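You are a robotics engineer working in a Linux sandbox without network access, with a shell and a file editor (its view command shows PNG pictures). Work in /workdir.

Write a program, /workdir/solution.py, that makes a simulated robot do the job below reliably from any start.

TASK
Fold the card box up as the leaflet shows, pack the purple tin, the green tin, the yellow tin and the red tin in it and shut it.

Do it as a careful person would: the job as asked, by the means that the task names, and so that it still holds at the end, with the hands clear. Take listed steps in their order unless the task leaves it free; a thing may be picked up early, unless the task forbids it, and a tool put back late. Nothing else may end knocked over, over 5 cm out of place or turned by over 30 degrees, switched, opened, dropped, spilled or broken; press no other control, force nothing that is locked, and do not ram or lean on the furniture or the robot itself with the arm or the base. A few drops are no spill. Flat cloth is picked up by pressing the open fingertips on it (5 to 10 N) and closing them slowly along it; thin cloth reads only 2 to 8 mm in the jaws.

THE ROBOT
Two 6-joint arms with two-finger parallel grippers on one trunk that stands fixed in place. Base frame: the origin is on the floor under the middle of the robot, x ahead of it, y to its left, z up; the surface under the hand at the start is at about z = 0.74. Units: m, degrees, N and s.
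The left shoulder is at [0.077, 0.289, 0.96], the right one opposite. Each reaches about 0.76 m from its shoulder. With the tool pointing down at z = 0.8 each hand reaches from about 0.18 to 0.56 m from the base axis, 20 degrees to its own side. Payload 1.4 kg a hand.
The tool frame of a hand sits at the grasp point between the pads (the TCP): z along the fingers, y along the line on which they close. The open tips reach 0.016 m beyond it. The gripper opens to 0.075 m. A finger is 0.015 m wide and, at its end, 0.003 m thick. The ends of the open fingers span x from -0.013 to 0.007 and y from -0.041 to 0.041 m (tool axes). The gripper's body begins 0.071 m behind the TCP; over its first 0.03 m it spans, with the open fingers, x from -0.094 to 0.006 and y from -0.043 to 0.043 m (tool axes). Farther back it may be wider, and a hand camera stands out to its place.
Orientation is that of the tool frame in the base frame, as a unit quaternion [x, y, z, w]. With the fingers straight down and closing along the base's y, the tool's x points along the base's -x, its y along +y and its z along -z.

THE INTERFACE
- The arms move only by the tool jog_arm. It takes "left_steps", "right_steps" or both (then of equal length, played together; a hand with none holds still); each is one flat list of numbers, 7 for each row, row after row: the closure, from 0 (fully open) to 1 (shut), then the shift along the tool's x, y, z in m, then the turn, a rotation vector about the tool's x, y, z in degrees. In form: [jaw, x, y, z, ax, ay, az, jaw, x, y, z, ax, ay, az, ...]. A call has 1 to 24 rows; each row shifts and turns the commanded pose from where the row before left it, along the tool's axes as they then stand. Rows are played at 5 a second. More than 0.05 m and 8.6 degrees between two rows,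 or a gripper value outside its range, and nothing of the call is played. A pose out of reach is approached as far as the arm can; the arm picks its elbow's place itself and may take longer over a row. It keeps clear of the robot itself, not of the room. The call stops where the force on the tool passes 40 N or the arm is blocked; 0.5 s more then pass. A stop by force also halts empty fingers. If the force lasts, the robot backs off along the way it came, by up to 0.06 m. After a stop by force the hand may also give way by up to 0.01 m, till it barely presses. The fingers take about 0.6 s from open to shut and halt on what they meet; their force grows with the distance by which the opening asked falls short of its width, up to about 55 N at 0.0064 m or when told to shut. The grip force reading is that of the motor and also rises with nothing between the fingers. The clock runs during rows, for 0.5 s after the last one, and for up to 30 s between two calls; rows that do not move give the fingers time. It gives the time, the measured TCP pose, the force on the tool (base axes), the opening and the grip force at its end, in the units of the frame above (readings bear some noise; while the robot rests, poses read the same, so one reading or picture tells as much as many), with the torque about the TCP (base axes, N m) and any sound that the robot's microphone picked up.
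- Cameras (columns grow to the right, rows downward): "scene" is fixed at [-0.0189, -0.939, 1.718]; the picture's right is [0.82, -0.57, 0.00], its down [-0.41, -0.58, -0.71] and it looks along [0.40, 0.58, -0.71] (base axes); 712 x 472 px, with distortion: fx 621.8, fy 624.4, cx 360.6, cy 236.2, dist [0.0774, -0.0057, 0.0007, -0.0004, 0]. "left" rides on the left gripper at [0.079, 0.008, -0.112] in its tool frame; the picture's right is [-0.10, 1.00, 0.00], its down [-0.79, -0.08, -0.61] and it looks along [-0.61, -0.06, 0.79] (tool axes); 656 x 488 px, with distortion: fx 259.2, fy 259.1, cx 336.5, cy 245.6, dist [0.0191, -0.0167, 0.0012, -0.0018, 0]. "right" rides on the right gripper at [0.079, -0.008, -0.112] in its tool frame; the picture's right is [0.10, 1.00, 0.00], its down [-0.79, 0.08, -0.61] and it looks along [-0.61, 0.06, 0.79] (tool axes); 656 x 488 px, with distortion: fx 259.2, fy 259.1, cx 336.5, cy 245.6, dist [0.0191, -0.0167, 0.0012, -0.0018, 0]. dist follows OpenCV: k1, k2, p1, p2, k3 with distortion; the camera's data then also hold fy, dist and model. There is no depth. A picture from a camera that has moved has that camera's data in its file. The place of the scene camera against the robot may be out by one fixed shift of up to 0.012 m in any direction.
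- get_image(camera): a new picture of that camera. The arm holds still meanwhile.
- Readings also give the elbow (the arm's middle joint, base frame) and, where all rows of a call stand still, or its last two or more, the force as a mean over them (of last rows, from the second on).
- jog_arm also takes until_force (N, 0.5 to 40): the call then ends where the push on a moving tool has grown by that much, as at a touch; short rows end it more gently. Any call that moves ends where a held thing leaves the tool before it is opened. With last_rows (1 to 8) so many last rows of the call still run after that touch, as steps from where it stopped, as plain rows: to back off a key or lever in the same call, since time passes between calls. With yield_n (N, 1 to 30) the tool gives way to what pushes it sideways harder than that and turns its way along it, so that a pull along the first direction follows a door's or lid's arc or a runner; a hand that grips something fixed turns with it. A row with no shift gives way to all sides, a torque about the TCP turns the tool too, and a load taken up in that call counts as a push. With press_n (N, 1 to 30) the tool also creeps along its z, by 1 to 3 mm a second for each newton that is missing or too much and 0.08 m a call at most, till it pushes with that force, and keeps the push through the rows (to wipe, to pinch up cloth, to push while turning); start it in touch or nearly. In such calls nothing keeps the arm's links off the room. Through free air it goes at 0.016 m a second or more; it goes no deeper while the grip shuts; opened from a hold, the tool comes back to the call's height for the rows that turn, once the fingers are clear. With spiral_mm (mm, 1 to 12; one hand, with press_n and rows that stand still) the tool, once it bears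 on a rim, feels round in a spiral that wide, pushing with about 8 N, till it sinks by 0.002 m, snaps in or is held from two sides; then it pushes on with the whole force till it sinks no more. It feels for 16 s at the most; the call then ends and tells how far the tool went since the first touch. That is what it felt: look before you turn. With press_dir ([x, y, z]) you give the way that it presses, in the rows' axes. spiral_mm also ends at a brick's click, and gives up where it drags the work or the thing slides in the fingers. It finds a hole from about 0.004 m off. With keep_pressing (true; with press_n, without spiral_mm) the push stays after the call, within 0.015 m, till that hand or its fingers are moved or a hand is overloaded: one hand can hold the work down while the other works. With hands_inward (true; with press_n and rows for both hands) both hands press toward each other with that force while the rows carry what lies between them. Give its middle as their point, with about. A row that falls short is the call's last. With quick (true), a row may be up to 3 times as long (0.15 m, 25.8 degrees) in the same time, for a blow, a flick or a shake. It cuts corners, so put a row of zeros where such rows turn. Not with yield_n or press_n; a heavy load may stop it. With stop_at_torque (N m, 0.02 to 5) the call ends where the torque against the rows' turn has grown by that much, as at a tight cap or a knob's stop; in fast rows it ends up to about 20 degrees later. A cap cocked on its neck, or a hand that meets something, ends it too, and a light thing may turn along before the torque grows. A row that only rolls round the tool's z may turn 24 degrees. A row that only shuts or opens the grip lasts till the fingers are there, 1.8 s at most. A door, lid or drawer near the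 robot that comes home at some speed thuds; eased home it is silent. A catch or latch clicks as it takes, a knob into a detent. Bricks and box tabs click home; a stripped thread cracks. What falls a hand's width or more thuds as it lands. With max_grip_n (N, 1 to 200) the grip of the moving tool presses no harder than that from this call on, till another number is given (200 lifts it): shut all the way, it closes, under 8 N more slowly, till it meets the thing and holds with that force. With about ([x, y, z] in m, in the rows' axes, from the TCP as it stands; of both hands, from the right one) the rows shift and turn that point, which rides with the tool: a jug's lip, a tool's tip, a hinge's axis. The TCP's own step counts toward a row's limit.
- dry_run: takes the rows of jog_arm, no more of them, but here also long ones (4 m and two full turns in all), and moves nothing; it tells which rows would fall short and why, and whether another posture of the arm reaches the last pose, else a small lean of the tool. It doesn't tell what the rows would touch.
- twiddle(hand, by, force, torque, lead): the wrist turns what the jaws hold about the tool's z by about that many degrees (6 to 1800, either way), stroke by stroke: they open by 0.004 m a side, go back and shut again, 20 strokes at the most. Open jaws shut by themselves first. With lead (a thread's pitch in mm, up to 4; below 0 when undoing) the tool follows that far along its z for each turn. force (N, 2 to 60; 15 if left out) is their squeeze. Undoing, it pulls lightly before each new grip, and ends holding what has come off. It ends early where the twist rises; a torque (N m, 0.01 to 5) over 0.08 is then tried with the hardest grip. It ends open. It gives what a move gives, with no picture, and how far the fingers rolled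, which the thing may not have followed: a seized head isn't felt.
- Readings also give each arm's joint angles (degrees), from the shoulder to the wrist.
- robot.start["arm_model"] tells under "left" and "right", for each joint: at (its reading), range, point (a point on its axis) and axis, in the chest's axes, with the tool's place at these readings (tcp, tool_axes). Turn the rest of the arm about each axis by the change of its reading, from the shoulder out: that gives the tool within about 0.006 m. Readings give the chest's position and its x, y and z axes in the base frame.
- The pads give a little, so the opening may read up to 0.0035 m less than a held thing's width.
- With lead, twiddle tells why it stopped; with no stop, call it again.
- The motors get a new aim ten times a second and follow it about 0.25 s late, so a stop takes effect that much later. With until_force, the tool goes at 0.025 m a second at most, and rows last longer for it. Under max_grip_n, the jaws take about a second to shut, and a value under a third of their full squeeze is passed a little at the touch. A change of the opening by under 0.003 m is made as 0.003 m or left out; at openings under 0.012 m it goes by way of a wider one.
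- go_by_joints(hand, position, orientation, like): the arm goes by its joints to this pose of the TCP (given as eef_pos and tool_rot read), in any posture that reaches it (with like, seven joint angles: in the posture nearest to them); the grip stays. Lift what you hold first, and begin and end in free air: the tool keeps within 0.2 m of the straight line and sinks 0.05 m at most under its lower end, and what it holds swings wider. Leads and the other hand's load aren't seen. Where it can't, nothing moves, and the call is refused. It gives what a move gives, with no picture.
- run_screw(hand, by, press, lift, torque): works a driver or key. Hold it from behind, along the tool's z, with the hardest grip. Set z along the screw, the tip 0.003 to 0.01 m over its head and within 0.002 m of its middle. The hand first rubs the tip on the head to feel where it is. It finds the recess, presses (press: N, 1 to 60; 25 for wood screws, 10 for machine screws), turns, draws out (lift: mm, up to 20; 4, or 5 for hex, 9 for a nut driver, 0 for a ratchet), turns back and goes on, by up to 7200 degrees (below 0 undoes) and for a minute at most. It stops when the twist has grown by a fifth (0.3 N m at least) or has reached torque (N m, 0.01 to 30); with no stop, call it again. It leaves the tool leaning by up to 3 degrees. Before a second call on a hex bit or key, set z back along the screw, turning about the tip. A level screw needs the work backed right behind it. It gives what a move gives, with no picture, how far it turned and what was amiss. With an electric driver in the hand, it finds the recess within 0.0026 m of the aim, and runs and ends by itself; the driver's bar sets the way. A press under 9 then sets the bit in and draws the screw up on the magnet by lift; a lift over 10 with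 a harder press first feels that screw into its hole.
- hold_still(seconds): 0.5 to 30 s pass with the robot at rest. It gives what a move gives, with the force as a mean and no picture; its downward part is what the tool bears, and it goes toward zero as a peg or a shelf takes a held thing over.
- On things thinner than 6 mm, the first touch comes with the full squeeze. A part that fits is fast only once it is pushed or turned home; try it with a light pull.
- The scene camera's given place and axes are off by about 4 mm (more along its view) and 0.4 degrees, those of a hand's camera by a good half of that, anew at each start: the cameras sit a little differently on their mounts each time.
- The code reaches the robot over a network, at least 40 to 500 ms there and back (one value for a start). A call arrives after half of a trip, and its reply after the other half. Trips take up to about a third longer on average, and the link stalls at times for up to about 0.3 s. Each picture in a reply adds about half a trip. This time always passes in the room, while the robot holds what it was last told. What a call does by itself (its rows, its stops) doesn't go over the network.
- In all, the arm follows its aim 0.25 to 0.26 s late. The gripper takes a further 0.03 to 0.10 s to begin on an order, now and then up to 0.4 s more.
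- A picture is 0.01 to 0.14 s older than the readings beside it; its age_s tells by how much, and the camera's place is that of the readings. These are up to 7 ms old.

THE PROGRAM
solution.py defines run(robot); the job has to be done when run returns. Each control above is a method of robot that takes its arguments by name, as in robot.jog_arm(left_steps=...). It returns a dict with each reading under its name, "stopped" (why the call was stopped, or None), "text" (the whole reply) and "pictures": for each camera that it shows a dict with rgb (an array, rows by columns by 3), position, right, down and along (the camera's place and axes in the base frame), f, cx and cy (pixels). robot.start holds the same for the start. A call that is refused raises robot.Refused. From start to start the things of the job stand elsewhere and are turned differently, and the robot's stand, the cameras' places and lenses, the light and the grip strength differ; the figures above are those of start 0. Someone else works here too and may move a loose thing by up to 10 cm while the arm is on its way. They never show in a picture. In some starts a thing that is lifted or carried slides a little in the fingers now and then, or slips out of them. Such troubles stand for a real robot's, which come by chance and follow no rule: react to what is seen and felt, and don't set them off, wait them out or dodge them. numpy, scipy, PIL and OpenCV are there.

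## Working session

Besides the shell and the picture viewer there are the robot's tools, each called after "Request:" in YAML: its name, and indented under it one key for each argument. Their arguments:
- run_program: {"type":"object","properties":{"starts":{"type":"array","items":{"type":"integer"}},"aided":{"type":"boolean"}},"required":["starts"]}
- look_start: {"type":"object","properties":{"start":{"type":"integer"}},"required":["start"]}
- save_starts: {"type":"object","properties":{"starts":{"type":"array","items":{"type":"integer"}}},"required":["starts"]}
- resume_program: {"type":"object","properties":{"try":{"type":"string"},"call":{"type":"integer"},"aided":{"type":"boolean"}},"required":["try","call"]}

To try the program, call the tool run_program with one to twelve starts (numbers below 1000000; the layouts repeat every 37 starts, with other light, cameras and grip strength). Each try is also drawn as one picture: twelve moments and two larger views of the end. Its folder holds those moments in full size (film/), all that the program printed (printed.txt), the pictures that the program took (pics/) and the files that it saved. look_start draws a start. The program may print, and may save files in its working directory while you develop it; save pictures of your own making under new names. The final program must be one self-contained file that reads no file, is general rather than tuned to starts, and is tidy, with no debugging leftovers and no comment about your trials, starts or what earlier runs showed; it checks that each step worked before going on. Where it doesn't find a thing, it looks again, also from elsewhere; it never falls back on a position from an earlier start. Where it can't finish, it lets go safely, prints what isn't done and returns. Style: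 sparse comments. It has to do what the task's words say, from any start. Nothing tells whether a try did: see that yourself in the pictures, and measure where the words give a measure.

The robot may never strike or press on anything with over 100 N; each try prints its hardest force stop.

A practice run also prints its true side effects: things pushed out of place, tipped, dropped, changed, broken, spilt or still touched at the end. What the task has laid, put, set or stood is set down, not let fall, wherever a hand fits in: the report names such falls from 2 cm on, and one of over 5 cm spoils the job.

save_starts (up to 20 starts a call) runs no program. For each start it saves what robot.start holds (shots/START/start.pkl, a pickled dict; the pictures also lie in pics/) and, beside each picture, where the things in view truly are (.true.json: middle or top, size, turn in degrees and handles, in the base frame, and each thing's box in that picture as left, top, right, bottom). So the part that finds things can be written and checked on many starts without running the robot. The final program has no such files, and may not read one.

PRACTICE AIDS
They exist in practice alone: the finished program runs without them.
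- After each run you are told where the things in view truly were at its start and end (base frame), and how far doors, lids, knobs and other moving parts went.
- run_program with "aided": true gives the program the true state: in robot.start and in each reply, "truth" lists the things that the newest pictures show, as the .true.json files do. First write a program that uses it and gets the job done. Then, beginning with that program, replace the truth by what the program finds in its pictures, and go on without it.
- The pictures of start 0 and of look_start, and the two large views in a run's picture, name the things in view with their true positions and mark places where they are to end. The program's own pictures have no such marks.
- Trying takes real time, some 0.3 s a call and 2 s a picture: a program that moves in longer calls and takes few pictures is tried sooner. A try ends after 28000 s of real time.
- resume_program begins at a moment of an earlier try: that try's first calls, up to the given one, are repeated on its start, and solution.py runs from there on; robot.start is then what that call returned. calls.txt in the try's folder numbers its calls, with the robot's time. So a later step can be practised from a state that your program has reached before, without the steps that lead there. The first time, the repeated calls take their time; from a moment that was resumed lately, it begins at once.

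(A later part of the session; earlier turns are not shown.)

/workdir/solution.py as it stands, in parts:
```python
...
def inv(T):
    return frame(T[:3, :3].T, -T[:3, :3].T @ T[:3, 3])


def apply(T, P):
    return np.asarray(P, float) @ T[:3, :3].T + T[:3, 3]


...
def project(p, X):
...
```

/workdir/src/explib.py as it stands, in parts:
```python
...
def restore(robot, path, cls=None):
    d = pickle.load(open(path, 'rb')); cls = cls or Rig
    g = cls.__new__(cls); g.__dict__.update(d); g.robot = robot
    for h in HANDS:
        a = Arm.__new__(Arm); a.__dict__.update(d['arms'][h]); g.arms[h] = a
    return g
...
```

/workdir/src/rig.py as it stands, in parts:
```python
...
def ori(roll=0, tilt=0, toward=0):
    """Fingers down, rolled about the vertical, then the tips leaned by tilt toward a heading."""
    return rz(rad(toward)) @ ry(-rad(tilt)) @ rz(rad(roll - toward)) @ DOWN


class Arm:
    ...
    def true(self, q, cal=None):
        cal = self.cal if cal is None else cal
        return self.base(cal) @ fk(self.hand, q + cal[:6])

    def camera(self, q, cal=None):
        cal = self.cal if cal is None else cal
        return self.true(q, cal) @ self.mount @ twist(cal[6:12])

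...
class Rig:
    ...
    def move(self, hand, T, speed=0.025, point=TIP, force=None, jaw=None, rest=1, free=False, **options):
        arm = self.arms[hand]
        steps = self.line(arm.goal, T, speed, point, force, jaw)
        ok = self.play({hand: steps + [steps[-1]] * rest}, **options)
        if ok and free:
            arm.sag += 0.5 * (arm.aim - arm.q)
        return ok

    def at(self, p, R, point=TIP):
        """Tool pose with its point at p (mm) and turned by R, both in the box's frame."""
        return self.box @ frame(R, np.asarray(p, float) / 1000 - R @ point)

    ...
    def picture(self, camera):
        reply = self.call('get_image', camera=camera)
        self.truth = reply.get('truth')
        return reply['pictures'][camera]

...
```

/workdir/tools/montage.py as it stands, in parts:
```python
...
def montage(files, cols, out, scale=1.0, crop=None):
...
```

```bash
cd /workdir; cat src/kin.py src/rig.py
```

```text
import numpy as np
from scipy.spatial.transform import Rotation as Rot

HANDS = ('left', 'right')
SIDE = {'left': 1.0, 'right': -1.0}
TABLE = 0.740
UPPER, FORE, FORE_BEND, WRIST = 0.264, np.hypot(0.245, 0.060), np.arctan2(0.060, 0.245), 0.074
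HAND_OFFSET = np.array([0.0439, 0.0, 0.1663])
TOOL_AT_ZERO = np.array([[0.0, 0, 1], [0, 1, 0], [-1, 0, 0]])


def rx(a):
    c, s = np.cos(a), np.sin(a)
    return np.array([[1, 0, 0], [0, c, -s], [0, s, c]])


def ry(a):
    c, s = np.cos(a), np.sin(a)
    return np.array([[c, 0, s], [0, 1, 0], [-s, 0, c]])


def rz(a):
    c, s = np.cos(a), np.sin(a)
    return np.array([[c, -s, 0], [s, c, 0], [0, 0, 1]])


def frame(R=np.eye(3), p=(0, 0, 0)):
    T = np.eye(4)
    T[:3, :3], T[:3, 3] = R, p
    return T


def inv(T):
    return frame(T[:3, :3].T, -T[:3, :3].T @ T[:3, 3])


def apply(T, P):
    return np.asarray(P, float) @ T[:3, :3].T + T[:3, 3]


def rotvec(R):
    return Rot.from_matrix(R).as_rotvec()


def rotmat(v):
    return Rot.from_rotvec(v).as_matrix()


def chain(hand, q):
    """Tool pose, and a point and the axis of each joint. Angles are in the right arm's sense."""
    base = np.array([0.06, 0.3 * SIDE[hand], 0.96])
    R1 = rz(q[0])
    shoulder = base + R1 @ [0.02, 0, 0]
    elbow = shoulder + R1 @ ry(q[1]) @ [0, 0, UPPER]
    wrist = elbow + R1 @ ry(q[1] + q[2] - FORE_BEND) @ [0, 0, FORE]
    R4 = R1 @ ry(q[1] + q[2] + q[3] - np.pi / 2)
    hub = wrist + R4[:, 0] * WRIST
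    R5 = R4 @ rz(-q[4])
    R = R5 @ rx(q[5]) @ TOOL_AT_ZERO
    points = np.array([base, shoulder, elbow, wrist, hub, hub])
    axes = np.array([R1[:, 2], R1[:, 1], R1[:, 1], R1[:, 1], -R4[:, 2], R5[:, 0]])
    return frame(R, hub + R @ HAND_OFFSET), points, axes


def fk(hand, q):
    return chain(hand, q)[0]


def jacobian(hand, q):
    T, points, axes = chain(hand, q)
    return np.vstack([np.cross(axes, T[:3, 3] - points).T, axes.T])


def ik(hand, T):
    """Joint angles for a tool pose, and how far (m) the wrist is within full stretch."""
    hub = T[:3, 3] - T[:3, :3] @ HAND_OFFSET - [0.06, 0.3 * SIDE[hand], 0.96]
    yaw = np.arctan2(hub[1], hub[0])
    M = rz(-yaw) @ T[:3, :3] @ TOOL_AT_ZERO.T
    pitch = np.arctan2(-M[2, 0], M[0, 0])
    swing = -np.arcsin(np.clip(M[1, 0], -1, 1))
    N = rz(swing) @ ry(-pitch) @ M
    r = np.hypot(hub[0], hub[1]) - 0.02 - WRIST * np.cos(pitch)
    z = hub[2] + WRIST * np.sin(pitch)
    d = np.hypot(r, z)
    bend = np.arccos(np.clip((d * d - UPPER ** 2 - FORE ** 2) / (2 * UPPER * FORE), -1, 1))
    lift = np.arctan2(r, z) - np.arctan2(FORE * np.sin(bend), UPPER + FORE * np.cos(bend))
    elbow = bend + FORE_BEND
    q = np.array([yaw, lift, elbow, pitch + np.pi / 2 - lift - elbow, swing, np.arctan2(N[2, 1], N[1, 1])])
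    return q, UPPER + FORE - d


def joints_of(reply, hand):
    a = np.radians(reply[hand + '_joint angles'])
    m = -SIDE[hand]
    return np.array([m * a[0], a[1], a[3], a[4], m * (a[5] - np.pi / 2), m * a[6]])


def pose_of(reply, hand):
    return frame(Rot.from_quat(reply[hand + '_tool_rot']).as_matrix(), reply[hand + '_eef_pos'])
from scipy.optimize import least_squares
rad, deg = np.radians, np.degrees
DOWN = np.array([[-1.0, 0, 0], [0, 1, 0], [0, 0, -1]])
STIFFNESS = np.array([330.0, 350, 280, 14, 14, 11])
STICTION = rad([0.08, 0.2, 0.1, 0.4, 0.42, 0.5])
FLEX = np.array([0.25, 0.38, 0.38, 0.18, 0.18, 0.05])
TIP = np.array([-0.003, 0, 0.016])
CAL_SIGMA = np.r_[[0.06] * 6, [0.0015] * 3, [0.004] * 3, [0.004] * 3, [0.01] * 3]


def ori(roll=0, tilt=0, toward=0):
    """Fingers down, rolled about the vertical, then the tips leaned by tilt toward a heading."""
    return rz(rad(toward)) @ ry(-rad(tilt)) @ rz(rad(roll - toward)) @ DOWN


class Arm:
    def __init__(self, hand, reply):
        self.hand = hand
        self.cal = np.zeros(18)
        self.cmd = pose_of(reply, hand)
        self.jaw = 0.0
        self.sag = np.zeros(6)
        self.way = np.zeros(6)
        self.load = np.zeros(6)
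        self.read(reply)
        self.aim = self.q.copy()
        self.mount = inv(self.cmd) @ cam_pose(reply['pictures'][hand])

    def read(self, reply):
        self.q = ik(self.hand, pose_of(reply, self.hand))[0]
        self.force = np.array(reply.get(self.hand + '_mean force', reply[self.hand + '_wrist_force']))
        self.width = reply[self.hand + '_grip_width']
        self.squeeze = reply[self.hand + '_gripper_force']

    def base(self, cal):
        foot = frame(p=[0.06, 0.3 * SIDE[self.hand], 0.92])
        return foot @ twist(cal[12:]) @ inv(foot)

    def true(self, q, cal=None):
        cal = self.cal if cal is None else cal
        return self.base(cal) @ fk(self.hand, q + cal[:6])

    def camera(self, q, cal=None):
        cal = self.cal if cal is None else cal
        return self.true(q, cal) @ self.mount @ twist(cal[6:12])

    def solve(self, T):
        q, slack = ik(self.hand, inv(self.base(self.cal)) @ T)
        return q - self.cal[:6], slack

    @property
    def pose(self):
        return self.true(self.links)

    @property
    def links(self):
        strain = self.strain
        return self.q - FLEX * (strain - np.clip(strain, -STICTION, STICTION))

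    @property
    def goal(self):
        return self.true(self.aim)

    @property
    def strain(self):
        return ik(self.hand, self.cmd)[0] - self.sag - self.q

    def felt(self, point=TIP):
        """Force that the hand exerts at a point of the tool, from how far the joints lag."""
        T = fk(self.hand, self.q)
        J = jacobian(self.hand, self.q)
        A = (J[:3] + np.cross(J[3:].T, T[:3, :3] @ point).T).T / STIFFNESS[:, None]
        w = 1 / (STICTION + rad(0.1))
        return np.linalg.lstsq(A * w[:, None], self.strain * w, rcond=None)[0]


class Step:
    def __init__(self, T, force=None, point=TIP, jaw=None):
        self.T, self.force, self.point, self.jaw = T, force, point, jaw


class Rig:
    def __init__(self, robot):
        self.robot = robot
        self.arms = {h: Arm(h, robot.start) for h in HANDS}
        self.box = None
        self.epoch = 0
        self.views = []
        self.calls = 0
        self.text = ''

    def call(self, name, **args):
        self.calls += 1
        reply = getattr(self.robot, name)(**args)
        if 'left_eef_pos' in reply:
            for arm in self.arms.values():
                arm.read(reply)
        return reply

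    def rows(self, arm, steps):
        rows = []
        for s in steps:
            q = arm.solve(s.T)[0]
            load = np.zeros(6)
            if s.force is not None:
                F = np.asarray(s.force, float)
                load = jacobian(arm.hand, q).T @ np.r_[F, np.cross(s.T[:3, :3] @ s.point, F)] / STIFFNESS
            arm.way = np.clip(arm.way + (q - arm.aim) / (0.5 * STICTION), -1, 1)
            target = fk(arm.hand, q + load * (1 + FLEX) + arm.sag + 0.7 * arm.way * STICTION)
            arm.jaw = arm.jaw if s.jaw is None else s.jaw
            D = inv(arm.cmd) @ target
            turn = rotvec(D[:3, :3])
            scale = min(1.0, 0.048 / (np.linalg.norm(D[:3, 3]) + 1e-9), rad(8.4) / (np.linalg.norm(turn) + 1e-9))
            rows += [arm.jaw, *(D[:3, 3] * scale), *deg(turn * scale)]
            arm.cmd = arm.cmd @ frame(rotmat(turn * scale), D[:3, 3] * scale)
            arm.aim, arm.load = q, load
        return [float(x) for x in rows]

    def play(self, paths, **options):
        n = max(len(p) for p in paths.values())
        paths = {h: p + [p[-1]] * (n - len(p)) for h, p in paths.items()}
        for i in range(0, n, 24):
            rows = {h + '_steps': self.rows(self.arms[h], p[i:i + 24]) for h, p in paths.items()}
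            reply = self.call('jog_arm', **rows, **options)
            self.text = reply['text']
            if reply['stopped'] or 'out of reach' in self.text:
                self.why = reply['stopped'] or [l for l in self.text.split('\n') if 'out of reach' in l][0]
                for h in paths:
                    arm = self.arms[h]
                    arm.cmd, arm.aim, arm.load = pose_of(reply, h), arm.q - arm.sag, np.zeros(6)
                if 'until_force' not in options: print('STOP', self.why)
                return False
        return True

    def line(self, A, B, speed=0.025, point=TIP, force=None, jaw=None):
        turn = rotvec(A[:3, :3].T @ B[:3, :3])
        a, b = apply(A, point), apply(B, point)
        n = max(1, int(np.ceil(max(np.linalg.norm(b - a) / speed, deg(np.linalg.norm(turn)) / 7))))
        steps = []
        for t in np.arange(1, n + 1) / n:
            R = A[:3, :3] @ rotmat(turn * t)
            steps.append(Step(frame(R, a + (b - a) * t - R @ point), force, point, jaw))
        return steps

    def move(self, hand, T, speed=0.025, point=TIP, force=None, jaw=None, rest=1, free=False, **options):
        arm = self.arms[hand]
        steps = self.line(arm.goal, T, speed, point, force, jaw)
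        ok = self.play({hand: steps + [steps[-1]] * rest}, **options)
        if ok and free:
            arm.sag += 0.5 * (arm.aim - arm.q)
        return ok

    def at(self, p, R, point=TIP):
        """Tool pose with its point at p (mm) and turned by R, both in the box's frame."""
        return self.box @ frame(R, np.asarray(p, float) / 1000 - R @ point)

    def where(self, hand, point=TIP):
        return apply(inv(self.box) @ self.arms[hand].pose, point) * 1000

    def picture(self, camera):
        reply = self.call('get_image', camera=camera)
        self.truth = reply.get('truth')
        return reply['pictures'][camera]

    def survey(self, hand):
        arm, pic = self.arms[hand], self.picture(hand)
        fit = fit_flat(pic, inv(arm.camera(arm.q)) @ self.box)
        if fit and fit[1] > 60:
            self.views.append((hand, arm.q.copy(), fit[0], fit[3], self.epoch))
            self.adjust()
        return fit

    def adjust(self):
        epochs = sorted({v[4] for v in self.views})
        weights = [np.linalg.cholesky(np.linalg.inv(v[3] + np.diag([0.001 ** 2] * 3 + [0.003 ** 2] * 3))).T for v in self.views]

        def place(b):
            return frame(rz(b[2]), [b[0], b[1], TABLE])

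        def residual(z):
            cal = dict(zip(HANDS, z[:36].reshape(2, 18)))
            out = [z[:36] / np.tile(CAL_SIGMA, 2)]
            for (hand, q, V, _, epoch), W in zip(self.views, weights):
                E = inv(self.arms[hand].camera(q, cal[hand])) @ place(z[36 + 3 * epochs.index(epoch):]) @ inv(V)
                out.append(W @ np.r_[E[:3, 3], rotvec(E[:3, :3])])
            return np.concatenate(out)

        guess = [self.arms[h].cal for h in HANDS]
        for epoch in epochs:
            hand, q, V = next(v for v in self.views if v[4] == epoch)[:3]
            B = self.arms[hand].camera(q) @ V
            guess.append([B[0, 3], B[1, 3], np.arctan2(B[1, 0], B[0, 0])])
        z = least_squares(residual, np.concatenate(guess), loss='soft_l1', f_scale=2.0, x_scale=0.01, max_nfev=8).x
        for hand, cal in zip(HANDS, z[:36].reshape(2, 18)):
            self.arms[hand].cal = cal
        self.box = place(z[-3:])
```

```bash
cd /workdir; cat src/flat.py src/explib.py; cat tools/mk.sh tools/dev.py tools/montage.py; cat tmp/e8.py
```

```text
import cv2
HALF_OUTLINE = [(0, 194.5), (31, 194.5), (32, 197.3), (63, 197.3), (64, 194.5), (80.5, 194.5), (83, 139), (88, 139), None,
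                (89.5, 143.4), (125.5, 143.4), (135.7, 124), (135.7, 83.8), (137.7, 83.8), (137.7, -83.8), (135.7, -83.8),
                (135.7, -124), (125.5, -143.4), (89.5, -143.4), None, (83, -144.5), (93, -149), (104, -159), (113, -170),
                (120, -183), (124.3, -191), (124.3, -279.5), (83, -294), None, (76, -302), (65, -344.5), (0, -344.5)]
HALF_SLOT = [(29, 78), (29, 82.5), (65.5, 82.5), (65.5, 78)]

def samples(line, step=4.0):
    P, N = [], []
    for a, b in zip(line[:-1], line[1:]):
        if a is None or b is None: continue
        a, b = np.array(a, float), np.array(b, float); L = np.linalg.norm(b - a)
        n = int(L / step)
        for i in range(n):
            p = a + (b - a) * (i + 0.5) / n; t = (b - a) / L
            for m in (1, -1):
                P.append([m * p[0], p[1], 3.0]); N.append([-m * t[1], t[0], 0])
    return np.array(P) / 1000, np.array(N)
RIM, RIM_N = samples(HALF_OUTLINE)

def cam_pose(p):
    R = np.array([p['right'], p['down'], p['along']], float).T
    u, _, v = np.linalg.svd(R)
    return frame(u @ v, p['position'])

def project(p, X):
    z = np.maximum(X[..., 2], 1e-3)
    x, y = X[..., 0] / z, X[..., 1] / z
    k1, k2, p1, p2, k3 = p['dist']
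    r2 = np.minimum(x * x + y * y, 3.0)
    g = 1 + r2 * (k1 + r2 * (k2 + r2 * k3))
    u = x * g + 2 * p1 * x * y + p2 * (r2 + 2 * x * x)
    v = y * g + p1 * (r2 + 2 * y * y) + 2 * p2 * x * y
    return np.stack([p['f'] * u + p['cx'], p['fy'] * v + p['cy']], -1)

def sample(im, uv):
    uv = uv.astype(np.float32)
    s = uv.shape[:-1]
    uv = uv.reshape(s[0], -1, 2)
    return cv2.remap(im, uv[..., 0], uv[..., 1], cv2.INTER_LINEAR, borderMode=cv2.BORDER_CONSTANT, borderValue=np.nan).reshape(s)

def twist(v): return frame(rotmat(v[3:]), v[:3])

def fit_flat(p, V, mask=None, ranges=(30, 20, 12, 8, 5, 3, 3)):
    """V: box frame in camera frame"""
    rgb = p['rgb'].astype(np.float32)
    sm = cv2.GaussianBlur(rgb, (0, 0), 0.8)
    F = np.log(sm[..., 0] + 8) - np.log(sm[..., 2] + 8)
    g = project(p, apply(V, np.array([[x, y, 0.003] for x in np.linspace(-.08, .08, 9) for y in np.linspace(-.28, .16, 20)])))
    lum = sm.sum(2)
    f = sample(F, g); l = sample(lum, g); ok = np.isfinite(f) & (l > 0.6 * np.nanpercentile(l, 80))
    card = np.median(f[ok])
    Cs = np.exp(-((F - card) / 0.22) ** 2).astype(np.float32)
    dark = cv2.dilate((lum < 0.42 * np.median(l[ok])).astype(np.uint8), np.ones((1, 1)))
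    dark = cv2.dilate(cv2.morphologyEx(dark, cv2.MORPH_OPEN, np.ones((7, 7))), np.ones((7, 7)))
    if mask is not None: dark |= mask
    Cs[dark > 0] = np.nan
    rel = sm[..., 0] - sm[..., 2] * np.exp(card - 0.5)
    rel = (rel / np.median(sample(rel, g)[ok])).astype(np.float32); rel[dark > 0] = np.nan
    V0 = V.copy()
    for R in ranges:
        X = apply(V, RIM); uv = project(p, X)
        t = project(p, apply(V, RIM + 0.001 * np.cross(RIM_N, [0, 0, 1]))) - uv
        n = np.c_[t[:, 1], -t[:, 0]]; n /= np.linalg.norm(n, axis=1)[:, None] + 1e-9
        n *= np.sign(((project(p, apply(V, RIM + 0.001 * RIM_N)) - uv) * n).sum(1))[:, None]
        w = 4 if R > 3 else 2
        s = np.arange(-R - w, R + w + .1, 0.5)
        prof = sample(Cs if R > 3 else rel, uv[:, None] + n[:, None] * s[None, :, None])
        k = 2 * w
        step = sum(prof[:, k - i:len(s) - k - i] - prof[:, k + i:len(s) - k + i] for i in range(1, k + 1)) / k
        step = np.nan_to_num(step, nan=-1)
        j = step.argmax(1); best = step.max(1); d = s[k:-k][j]
        good = (best > 0.35) & (X[:, 2] > 0.03) & (j > 0) & (j < step.shape[1] - 1)
        if good.sum() < 20: return None
        target = uv + n * d[:, None]
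        for it in range(4):
            X = apply(V, RIM); uv = project(p, X)
            r = ((target - uv) * n).sum(1)
            J = np.stack([((project(p, apply(twist(e * 1e-4), X)) - uv) * n).sum(1) / 1e-4 for e in np.eye(6)], 1)
            W = good / (1 + (r / max(0.7, R / 5)) ** 2) ** 2
            D = V @ inv(V0); e0 = np.r_[D[:3, 3], rotvec(D[:3, :3])]
            pr = np.array([1 / 0.015] * 3 + [1 / 0.07] * 3) ** 2 * max(1, R / 3) ** 2
            H = J.T @ (J * W[:, None]) + np.diag(pr)
            V = twist(np.linalg.solve(H, J.T @ (W * r) - pr * e0)) @ V
    inl = good & (abs(r) < 1.5)
    return V, inl.sum(), np.sqrt(np.mean(r[inl] ** 2)), np.linalg.inv(H)
import pickle, os
def truthbox(tr):
    t = [t for t in tr if t['name'] == 'card box'][0]
    return frame(rz(rad(t['yaw'] - 180)), [*t['centre'][:2], TABLE])
ABBR = lambda n: ''.join(w[0] for w in n.split()[2:]) + (n.split()[-1][1] if len(n.split()) < 4 else '')
def state(tr):
    o = []
    for t in tr or []:
        if t['name'] == 'card box': o.insert(0, 'box%s %d t%s' % (t['centre'], t['yaw'], t['tilt']))
        elif 'now' in t and abs(t['now']) > 0.5: o.append('%s=%.0f' % (ABBR(t['name']), t['now']))
    return ' '.join(o)
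def checkpoint(g, name):
    robot = g.robot; g.robot = None
    pickle.dump({**g.__dict__, 'arms': {h: a.__dict__ for h, a in g.arms.items()}}, open(name + '.pkl', 'wb')); g.robot = robot
    print('checkpoint', name, 'call', g.calls)
def restore(robot, path, cls=None):
    d = pickle.load(open(path, 'rb')); cls = cls or Rig
    g = cls.__new__(cls); g.__dict__.update(d); g.robot = robot
    for h in HANDS:
        a = Arm.__new__(Arm); a.__dict__.update(d['arms'][h]); g.arms[h] = a
    return g
def show(g, h, tag, pt=TIP, cam=None):
    p = g.picture(cam or h)
    print(tag, g.where(h, pt).round(1), 'F', (-g.box[:3, :3].T @ g.arms[h].force).round(1), 'felt', (g.box[:3, :3].T @ g.arms[h].felt(pt)).round(1), state(g.truth))
    return p
def calibrate(g):
    park = {h: frame(DOWN, [0.3, 0.33 * SIDE[h], 0.97]) for h in HANDS}
    for h, o in (('right', 'left'), ('left', 'right')):
        g.move(o, park[o], free=True); s = -SIDE[h]
        for p, R in (([0, -20 * s, 170], ori(0, 10, 30 * s)), ([0, -20 * s, 120], ori(70 * s, 25, 70 * s)), ([-20, -30 * s, 60], ori(100 * s, 10, 0)),
                     ([0, -10 * s, 70], ori(40 * s, 35, 90 * s)), ([20, -40 * s, 140], ori(-10 * s, 25, 0)), ([10, -60 * s, 60], ori(-50 * s, 15, 60 * s))):
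            g.move(h, g.at(p, R), free=True); f = g.survey(h)
        g.move(h, g.at([0, -60 * s, 170], DOWN), free=True)
    print('box', g.box[:2, 3].round(4), deg(np.arctan2(g.box[1, 0], g.box[0, 0])).round(1), [deg(a.cal[:6]).round(1) for a in g.arms.values()], [deg(a.sag).round(2) for a in g.arms.values()])
def angle(g, key):
    return {ABBR(t['name']): t['now'] for t in g.truth if 'now' in t}.get(key)
def relocate(g, h):
    a = g.arms[h]; f = fit_flat(g.picture(h), inv(a.camera(a.links)) @ g.box)
    B = a.camera(a.links) @ f[0]; D = inv(g.box) @ B
    g.box = frame(rz(np.arctan2(B[1, 0], B[0, 0])), [B[0, 3], B[1, 3], TABLE])
    return D, f[1]
def seen(g, h, pt):
    a = g.arms[h]; f = fit_flat(g.picture(h), inv(a.camera(a.links)) @ g.box)
    if not f: return None
    T = inv(f[0]) @ inv(a.camera(a.links)) @ a.pose; M = inv(g.box) @ a.pose
    return (apply(T, pt) * 1000).round(1), 'lean', deg(np.arcsin([T[2, 1], M[2, 1]])).round(1), f[1]
#!/bin/bash
cd /workdir; cat src/kin.py src/flat.py src/rig.py src/explib.py "$@" > solution.py; python3 -m py_compile solution.py
import json, numpy as np, cv2, pickle
from scipy.spatial.transform import Rotation as Rot
def loadpic(path):
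    p=json.load(open(path.replace('.png','.json')))
    p={k:(np.array(v) if isinstance(v,list) else v) for k,v in p.items()}
    p['rgb']=cv2.imread(path)[:,:,::-1].copy()
    return p
def truth(s):
    T={}
    for c in ('scene','left','right'):
        for t in json.load(open(f'/workdir/shots/{s%37}/pics/000_{c}.true.json'))['things']: T[t['name']]=t
    return T
def boxpose(T):
    b=T['card box']; c=np.array(b['centre']); a=np.radians(b['yaw']-180)
    num=0;den=0
    for n,m in (('card box inner wall',(0,169.5)),('card box back wall',(0,-112.3)),('card box lid',(0,-219.4)),('card box right front ear',(-112.1,112.2)),('card box right back ear',(-112.1,-112.2)),('card box front wall',(0,112.3)),('card box right side',(-112.2,0)),('card box left side',(112.2,0))):
        if n in T:
            d=(np.array(T[n]['centre'])-c)[:2]*1000
            num+=m[0]*d[1]-m[1]*d[0]; den+=m[0]*d[0]+m[1]*d[1]
    a=np.arctan2(num,den)
    return c,a
def K(p): return np.array([[p['f'],0,p['cx']],[0,p['fy'],p['cy']],[0,0,1.]])
def proj(p,P,R=None,t=None):
    R=np.array([p['right'],p['down'],p['along']]) if R is None else R
    t=p['position'] if t is None else t
    X=(np.asarray(P,float).reshape(-1,3)-t)@R.T
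    return cv2.projectPoints(X,np.zeros(3),np.zeros(3),K(p),np.array(p['dist'],float))[0][:,0]
import sys, cv2, numpy as np
def montage(files, cols, out, scale=1.0, crop=None):
    ims=[]
    for f in files:
        im=cv2.imread(f) if isinstance(f,str) else f
        if crop: im=im[crop[1]:crop[3],crop[0]:crop[2]]
        im=cv2.resize(im,None,fx=scale,fy=scale,interpolation=cv2.INTER_AREA if scale<1 else cv2.INTER_CUBIC)
        if isinstance(f,str):
            cv2.putText(im,f[-26:],(3,12),0,0.4,(0,255,255),1)
        ims.append(im)
    h=max(i.shape[0] for i in ims); w=max(i.shape[1] for i in ims)
    rows=(len(ims)+cols-1)//cols
    M=np.zeros((rows*h,cols*w,3),np.uint8)
    for k,i in enumerate(ims):
        M[k//cols*h:k//cols*h+i.shape[0],k%cols*w:k%cols*w+i.shape[1]]=i
    cv2.imwrite(out,M)
if __name__=='__main__':
    montage(sys.argv[4:],int(sys.argv[2]),sys.argv[1],float(sys.argv[3]))
def run(robot):
    g=restore(robot,'/workdir/runs/013_start1/free.pkl')
    r=g.arms['right']
    Y=-20
    def pin(w=None): return np.array([-0.003,-(r.width if w is None else w)/2-0.003,0.016])
    def pout(): return np.array([-0.003,r.width/2,0.016])
    def log(tag):
        g.picture('left'); print(tag,'w %.1f f %.1f' % (r.width*1000,r.squeeze), 'F',r.force.round(1), g.where('right',pin()).round(1), 'b %.1f'%deg(np.arcsin((inv(g.box)@r.pose)[2,1])), state(g.truth))
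    def stroke(P,bs,ws,N,off=0.0):
        g.play({'right':[Step(g.at(P,ry(rad(b))@ori(90),pin(w+off)),X@[0,0,-N],pin(w+off),jaw=1-w/0.075) for b,w in zip(bs,ws)]},max_grip_n=200)
    R=ry(-rad(3))@ori(90)
    g.move('right',g.at([-140,Y,14],R,pout()),free=True,point=pout()); relocate(g,'right'); X=g.box[:3,:3]
    g.move('right',g.at([-139.5,Y,2.5],R,pout()),point=pout(),force=X@[0,0,-2],speed=0.004); log('down')
    P=g.where('right',pin()); P[2]=4.5; F=X@[0,0,-28]
    g.move('right',g.at(P,ry(-rad(2.3))@ori(90),pin()),force=F,point=pin()); log('press')
    g.move('right',r.goal,force=F,point=pin(),jaw=1,rest=4,max_grip_n=12); log('squeeze')
    w=r.width-0.0018
    def here():
        P=g.where('right',pin()); P[2]=4.5; P[1]=Y; return P
    for b in np.r_[-1,1,np.arange(4,35,3)]:
        if r.squeeze+14*np.sin(rad(b))<13: w-=0.00301
        stroke(here(),[b-1,b],[w,w],28,0.0015); log(b)
        if r.width<w+0.0004 and b>4 and r.squeeze<0.5: break
    stroke(here(),np.linspace(b,0,6),np.linspace(w,0.075,6),8); log('back')
    checkpoint(g,'s1')
```

View /workdir/start0/pics/000_scene.png

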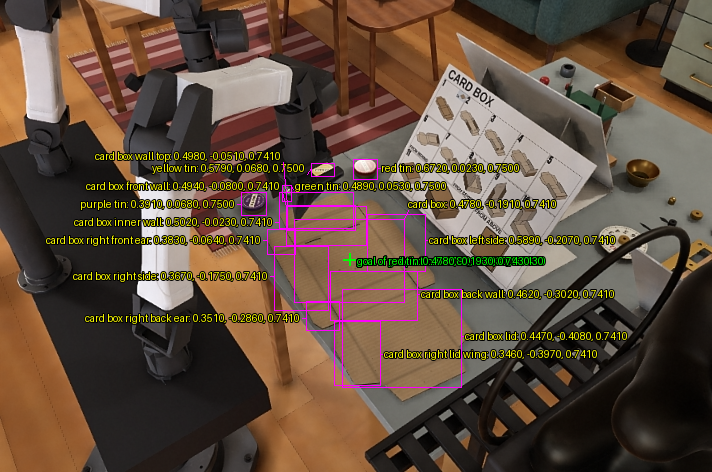

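```bash
cd /workdir; ls runs; ls pics | head; ls runs/024_start1 runs/024_start1/film; python3 -c "
import json
t=json.load(open('shots/1/pics/000_scene.true.json'))
for x in t['things']: print(x)
"
```

```text
003_start3
004_start1
005_start1
006_start1
007_start1
008_start1
009_start1
010_start1
011_start1
012_start1
013_start1
014_start1
015_start1
016_start1
017_start1
018_start1
019_start1
020_start1
021_start1
022_start1
023_start1
024_start1
runs/024_start1:
calls.txt
film
film.png
pics
printed.txt
s1.pkl
solution.py

runs/024_start1/film:
00_64s.png
01_64s.png
02_70s.png
03_70s.png
04_82s.png
05_82s.png
06_88s.png
07_88s.png
08_94s.png
09_94s.png
10_97s.png
11_97s.png
{'name': 'card box', 'centre': [0.372, -0.068, 0.741], 'size': [0.173, 0.173, 0.003], 'yaw': 170.0, 'tilt': 0, 'foot_top_z': [0.74, 0.743], 'box': [365, 243, 472, 317]}
{'name': 'purple tin', 'centre': [0.247, 0.244, 0.75], 'size': [0.055, 0.055, 0.02], 'yaw': 68.0, 'tilt': 0, 'foot_top_z': [0.74, 0.76], 'box': [283, 205, 307, 226]}
{'name': 'card box inside', 'top': [0.372, -0.07, 0.743], 'size': [0.146, 0.136], 'yaw': 170.0}
{'name': 'green tin', 'centre': [0.344, 0.269, 0.75], 'size': [0.055, 0.055, 0.02], 'yaw': -8.0, 'tilt': 0, 'foot_top_z': [0.74, 0.76], 'box': [314, 187, 333, 207]}
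{'name': 'yellow tin', 'centre': [0.422, 0.243, 0.75], 'size': [0.055, 0.055, 0.02], 'yaw': -84.0, 'tilt': 0, 'foot_top_z': [0.74, 0.76]}
{'name': 'red tin', 'centre': [0.509, 0.229, 0.75], 'size': [0.055, 0.055, 0.02], 'yaw': -97.0, 'tilt': 0, 'foot_top_z': [0.74, 0.76], 'box': [387, 181, 403, 195]}
{'name': 'card box right side', 'centre': [0.262, -0.049, 0.741], 'moves': 'turns', 'axis': [0.17, 0.99, 0.0], 'pivot': [0.287, -0.054, 0.741], 'now': 0.0, 'shut_open': [90.0, 0.0], 'box': [365, 267, 393, 323]}
{'name': 'card box right front ear', 'centre': [0.281, 0.061, 0.741], 'handles': [[0.289, 0.083, 0.741]], 'moves': 'turns', 'axis': [0.99, -0.17, 0.0], 'pivot': [0.275, 0.033, 0.741], 'now': -0.0, 'shut_open': [90.0, 0.0]}
{'name': 'card box front wall', 'centre': [0.392, 0.042, 0.741], 'moves': 'turns', 'axis': [0.99, -0.17, 0.0], 'pivot': [0.387, 0.017, 0.741], 'now': -0.0, 'shut_open': [90.0, 0.0], 'box': [366, 229, 433, 260]}
{'name': 'card box wall top', 'centre': [0.396, 0.071, 0.741], 'moves': 'turns', 'axis': [0.99, -0.17, 0.0], 'pivot': [0.396, 0.067, 0.741], 'now': -0.0, 'shut_open': [90.0, 0.0], 'box': [368, 227, 422, 243]}
{'name': 'card box right back ear', 'centre': [0.243, -0.16, 0.741], 'handles': [[0.244, -0.182, 0.741]], 'moves': 'turns', 'axis': [-0.99, 0.17, 0.0], 'pivot': [0.247, -0.131, 0.741], 'now': 0.0, 'shut_open': [90.0, 0.0], 'box': [371, 316, 404, 344]}
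{'name': 'card box inner wall', 'centre': [0.401, 0.099, 0.741], 'handles': [[0.404, 0.116, 0.741]], 'moves': 'turns', 'axis': [0.99, -0.17, 0.0], 'pivot': [0.397, 0.074, 0.741], 'now': -0.0, 'shut_open': [90.0, 0.0], 'box': [368, 215, 421, 241]}
{'name': 'card box back wall', 'centre': [0.353, -0.179, 0.741], 'moves': 'turns', 'axis': [-0.99, 0.17, 0.0], 'pivot': [0.358, -0.154, 0.741], 'now': -0.0, 'shut_open': [90.0, 0.0], 'box': [394, 294, 484, 337]}
{'name': 'card box left side', 'centre': [0.483, -0.087, 0.741], 'moves': 'turns', 'axis': [-0.17, -0.99, 0.0], 'pivot': [0.458, -0.083, 0.741], 'now': 0.0, 'shut_open': [90.0, 0.0], 'box': [435, 238, 492, 293]}
{'name': 'card box left front ear', 'centre': [0.502, 0.023, 0.741], 'handles': [[0.496, 0.048, 0.741]], 'moves': 'turns', 'axis': [0.99, -0.17, 0.0], 'pivot': [0.498, -0.006, 0.741], 'now': -0.0, 'shut_open': [90.0, 0.0], 'box': [423, 223, 453, 243]}
{'name': 'card box right lid wing', 'centre': [0.234, -0.27, 0.741], 'handles': [[0.217, -0.28, 0.741]], 'moves': 'turns', 'axis': [0.17, 0.99, 0.0], 'pivot': [0.254, -0.271, 0.741], 'now': 0.0, 'shut_open': [90.0, 0.0], 'box': [399, 337, 441, 398]}
```

```bash
cd /workdir
cat > tmp/e9.py <<'EOF'
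def run(robot):
    g=restore(robot,'/workdir/runs/013_start1/free.pkl')
    r,l=g.arms['right'],g.arms['left']
    g.move('right',g.at([-60,-60,120],ori(90)),free=True)
    g.move('left',g.at([-40,120,150],ori(-90,30,-90)),free=True)
    g.move('left',g.at([-20,130,200],ori(-90,50,-90)),free=True)
    out=[]
    for R,jaw in ((ori(90),0),(ori(90),1),(ori(0),1),(ori(0),0),(ori(-50),0.5)):
        g.move('right',g.at([-20,-70,100],R),free=True,jaw=jaw,rest=4)
        p=g.picture('left'); s=g.picture('scene')
        out.append(dict(pic=p,scene=s,cam=l.camera(l.links),T=r.pose,w=r.width,q=r.q+r.cal[:6],ql=l.q+l.cal[:6],Tl=l.pose))
    pickle.dump(out,open('hand.pkl','wb'))
EOF
tools/mk.sh tmp/e9.py
```

```text
(no output)
```

Request:
resume_program:
  try: "013_start1"
  call: 39
  aided: true

```text
start 1: the program ran to its end; ended at 92 s after 18 calls; force stops 0; side effects: none; picture: runs/025_start1/film.png
truly, at the start (base frame, m): card box middle [0.372, -0.068, 0.741], turned 170.0 degrees; purple tin middle [0.247, 0.244, 0.75], turned 68.0 degrees; card box inside top [0.372, -0.07, 0.743], turned 170.0 degrees; green tin middle [0.344, 0.269, 0.75], turned -8.0 degrees; yellow tin middle [0.422, 0.243, 0.75], turned -84.0 degrees; red tin middle [0.509, 0.229, 0.75], turned -97.0 degrees; card box right side middle [0.262, -0.049, 0.741], turned to 0.0 degrees (shut 90.0, open 0.0); card box right front ear middle [0.281, 0.061, 0.741], turned to -0.0 degrees (shut 90.0, open 0.0); card box front wall middle [0.392, 0.042, 0.741], turned to -0.0 degrees (shut 90.0, open 0.0); card box wall top middle [0.396, 0.071, 0.741], turned to -0.0 degrees (shut 90.0, open 0.0); card box right back ear middle [0.243, -0.16, 0.741], turned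 to 0.0 degrees (shut 90.0, open 0.0); card box inner wall middle [0.401, 0.099, 0.741], turned to -0.0 degrees (shut 90.0, open 0.0); card box back wall middle [0.353, -0.179, 0.741], turned to -0.0 degrees (shut 90.0, open 0.0); card box left side middle [0.483, -0.087, 0.741], turned to 0.0 degrees (shut 90.0, open 0.0); card box left front ear middle [0.502, 0.023, 0.741], turned to -0.0 degrees (shut 90.0, open 0.0); card box right lid wing middle [0.234, -0.27, 0.741], turned to 0.0 degrees (shut 90.0, open 0.0)
truly, at the end (base frame, m): card box middle [0.372, -0.068, 0.742], turned 170.0 degrees; purple tin middle [0.247, 0.244, 0.75], turned 68.0 degrees; card box inside top [0.372, -0.07, 0.743], turned 170.0 degrees; green tin middle [0.344, 0.269, 0.75], turned -8.0 degrees; card box back wall middle [0.353, -0.179, 0.741], turned to -0.0 degrees (shut 90.0, open 0.0); card box right back ear middle [0.243, -0.16, 0.742], turned to 0.0 degrees (shut 90.0, open 0.0); card box right side middle [0.262, -0.049, 0.742], turned to 0.0 degrees (shut 90.0, open 0.0); card box left back ear middle [0.464, -0.198, 0.742], turned to 0.0 degrees (shut 90.0, open 0.0); card box left side middle [0.483, -0.087, 0.742], turned to 0.0 degrees (shut 90.0, open 0.0); card box lid middle [0.335, -0.285, 0.741], turned to 0.0 degrees (shut 90.0, open 0.0); card box right lid wing middle [0.234, -0.27, 0.742], turned to 0.0 degrees (shut 90.0, open 0.0); card box wall top middle [0.396, 0.071, 0.742], turned to -0.0 degrees (shut 90.0, open 0.0); card box inner wall middle [0.401, 0.099, 0.742], turned to -0.0 degrees (shut 90.0, open 0.0); card box front wall middle [0.392, 0.042, 0.742], turned to 0.0 degrees (shut 90.0, open 0.0); card box left lid wing middle [0.435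, -0.305, 0.741], turned to 0.0 degrees (shut 90.0, open 0.0); card box right front ear middle [0.281, 0.061, 0.742], turned to 0.0 degrees (shut 90.0, open 0.0)
truly, parts that move: card box right side turns from 90 (shut) to 0 (open) degrees: 0 at the start, 0 to 0 on the way, 0 at the end; card box right front ear turns from 90 (shut) to 0 (open) degrees: -0 at the start, -0 to -0 on the way, 0 at the end; card box front wall turns from 90 (shut) to 0 (open) degrees: -0 at the start, -0 to -0 on the way, 0 at the end; card box wall top turns from 90 (shut) to 0 (open) degrees: -0 at the start, -0 to -0 on the way, -0 at the end; card box right back ear turns from 90 (shut) to 0 (open) degrees: 0 at the start, 0 to 0 on the way, 0 at the end; card box inner wall turns from 90 (shut) to 0 (open) degrees: -0 at the start, -0 to -0 on the way, -0 at the end; card box back wall turns from 90 (shut) to 0 (open) degrees: -0 at the start, -0 to -0 on the way, -0 at the end; card box left side turns from 90 (shut) to 0 (open) degrees: 0 at the start, 0 to 0 on the way, 0 at the end
```

```bash
cd /workdir; ls runs/025_start1; cat > tmp/v1.py <<'EOF'
import sys; sys.path.insert(0,'/workdir'); sys.path.insert(0,'/workdir/tools')
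from solution import *
from montage import montage
D=pickle.load(open('runs/025_start1/hand.pkl','rb'))
ims=[]
for d in D[:4]:
    im=d['pic']['rgb'][:,:,::-1].copy()
    im=np.clip((im/255.)**0.55*255,0,255).astype(np.uint8)
    ims.append(im)
montage(ims,2,'tmp/m.png',1.0)
EOF
python3 tmp/v1.py
```

```text
calls.txt
film
film.png
hand.pkl
pics
printed.txt
solution.py
```

View /workdir/tmp/m.png

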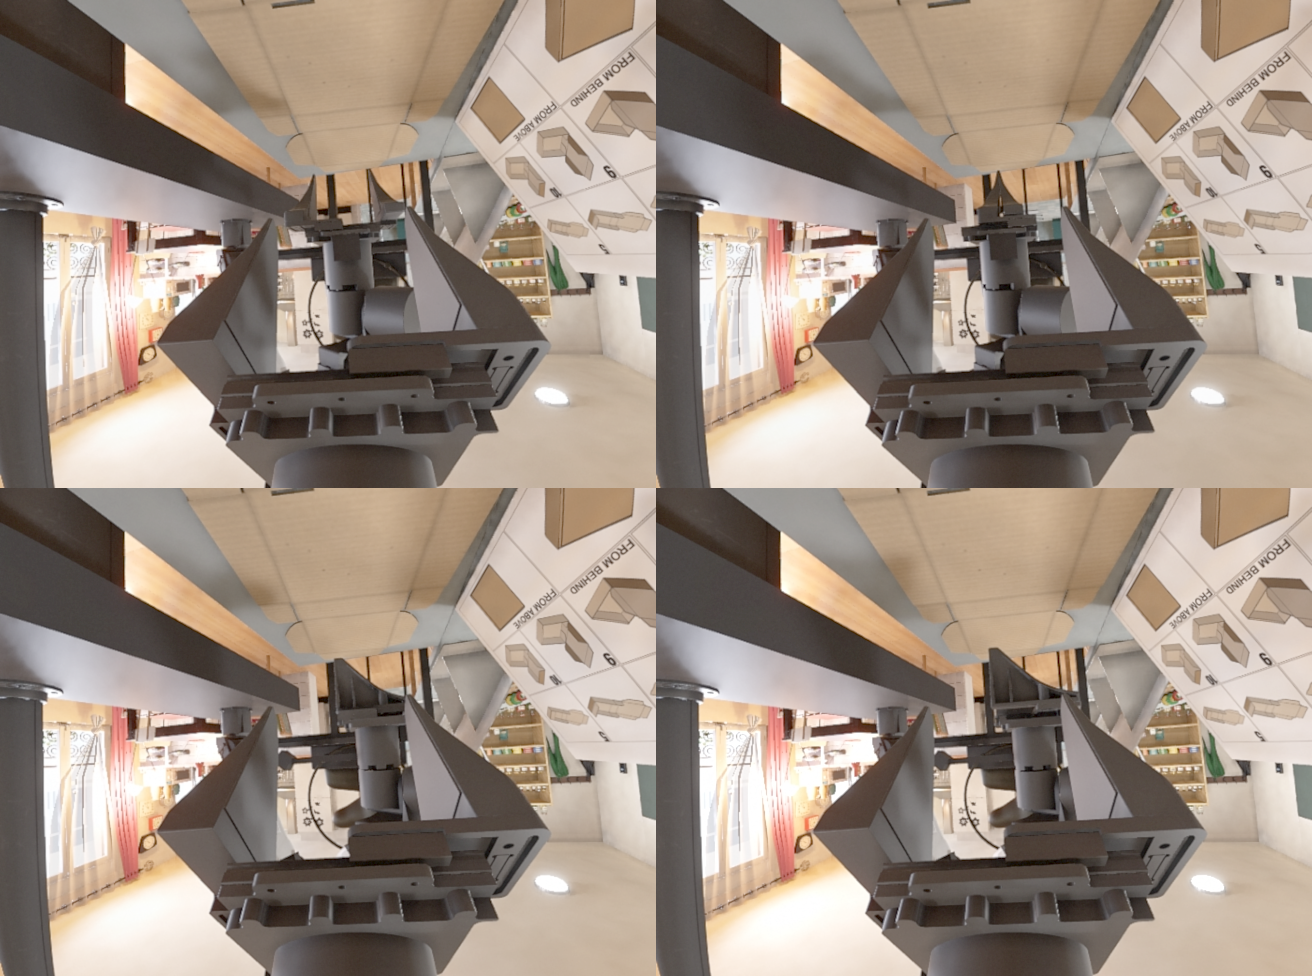

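```bash
cd /workdir; cat > tmp/v1.py <<'EOF'
import sys; sys.path.insert(0,'/workdir'); sys.path.insert(0,'/workdir/tools')
from solution import *
from montage import montage
D=pickle.load(open('runs/025_start1/hand.pkl','rb'))
ims=[]
for d,pl in zip(D[:4],'yyxx'):
    im=d['pic']['rgb'][:,:,::-1].copy()
    im=np.clip((im/255.)**0.45*255,0,255).astype(np.uint8)
    s=2.0
    u,v=np.meshgrid(np.arange(-130,130,1/s),np.arange(-260,40,1/s))
    P=np.stack([0*u,u,v] if pl=='y' else [u,0*u,v],-1)/1000
    uv=project(d['pic'],apply(inv(d['cam'])@d['T'],P)).astype(np.float32)
    o=cv2.remap(im,uv[...,0],uv[...,1],cv2.INTER_CUBIC)
    for a in range(-120,130,20):
        for b in range(-240,40,20):
            cv2.circle(o,(int((a+130)*s),int((b+260)*s)),2 if (a==0 or b==0) else 1,(0,255,255),-1)
    ims.append(o)
    print(apply(inv(d['T']),d['cam'][:3,3]).round(3))
montage(ims,2,'tmp/m.png',1.0)
EOF
python3 tmp/v1.py
```

```text
[-0.357 -0.002 -0.104]
[-0.355 -0.003 -0.105]
[-0.01   0.355 -0.107]
[-0.009  0.354 -0.105]
```

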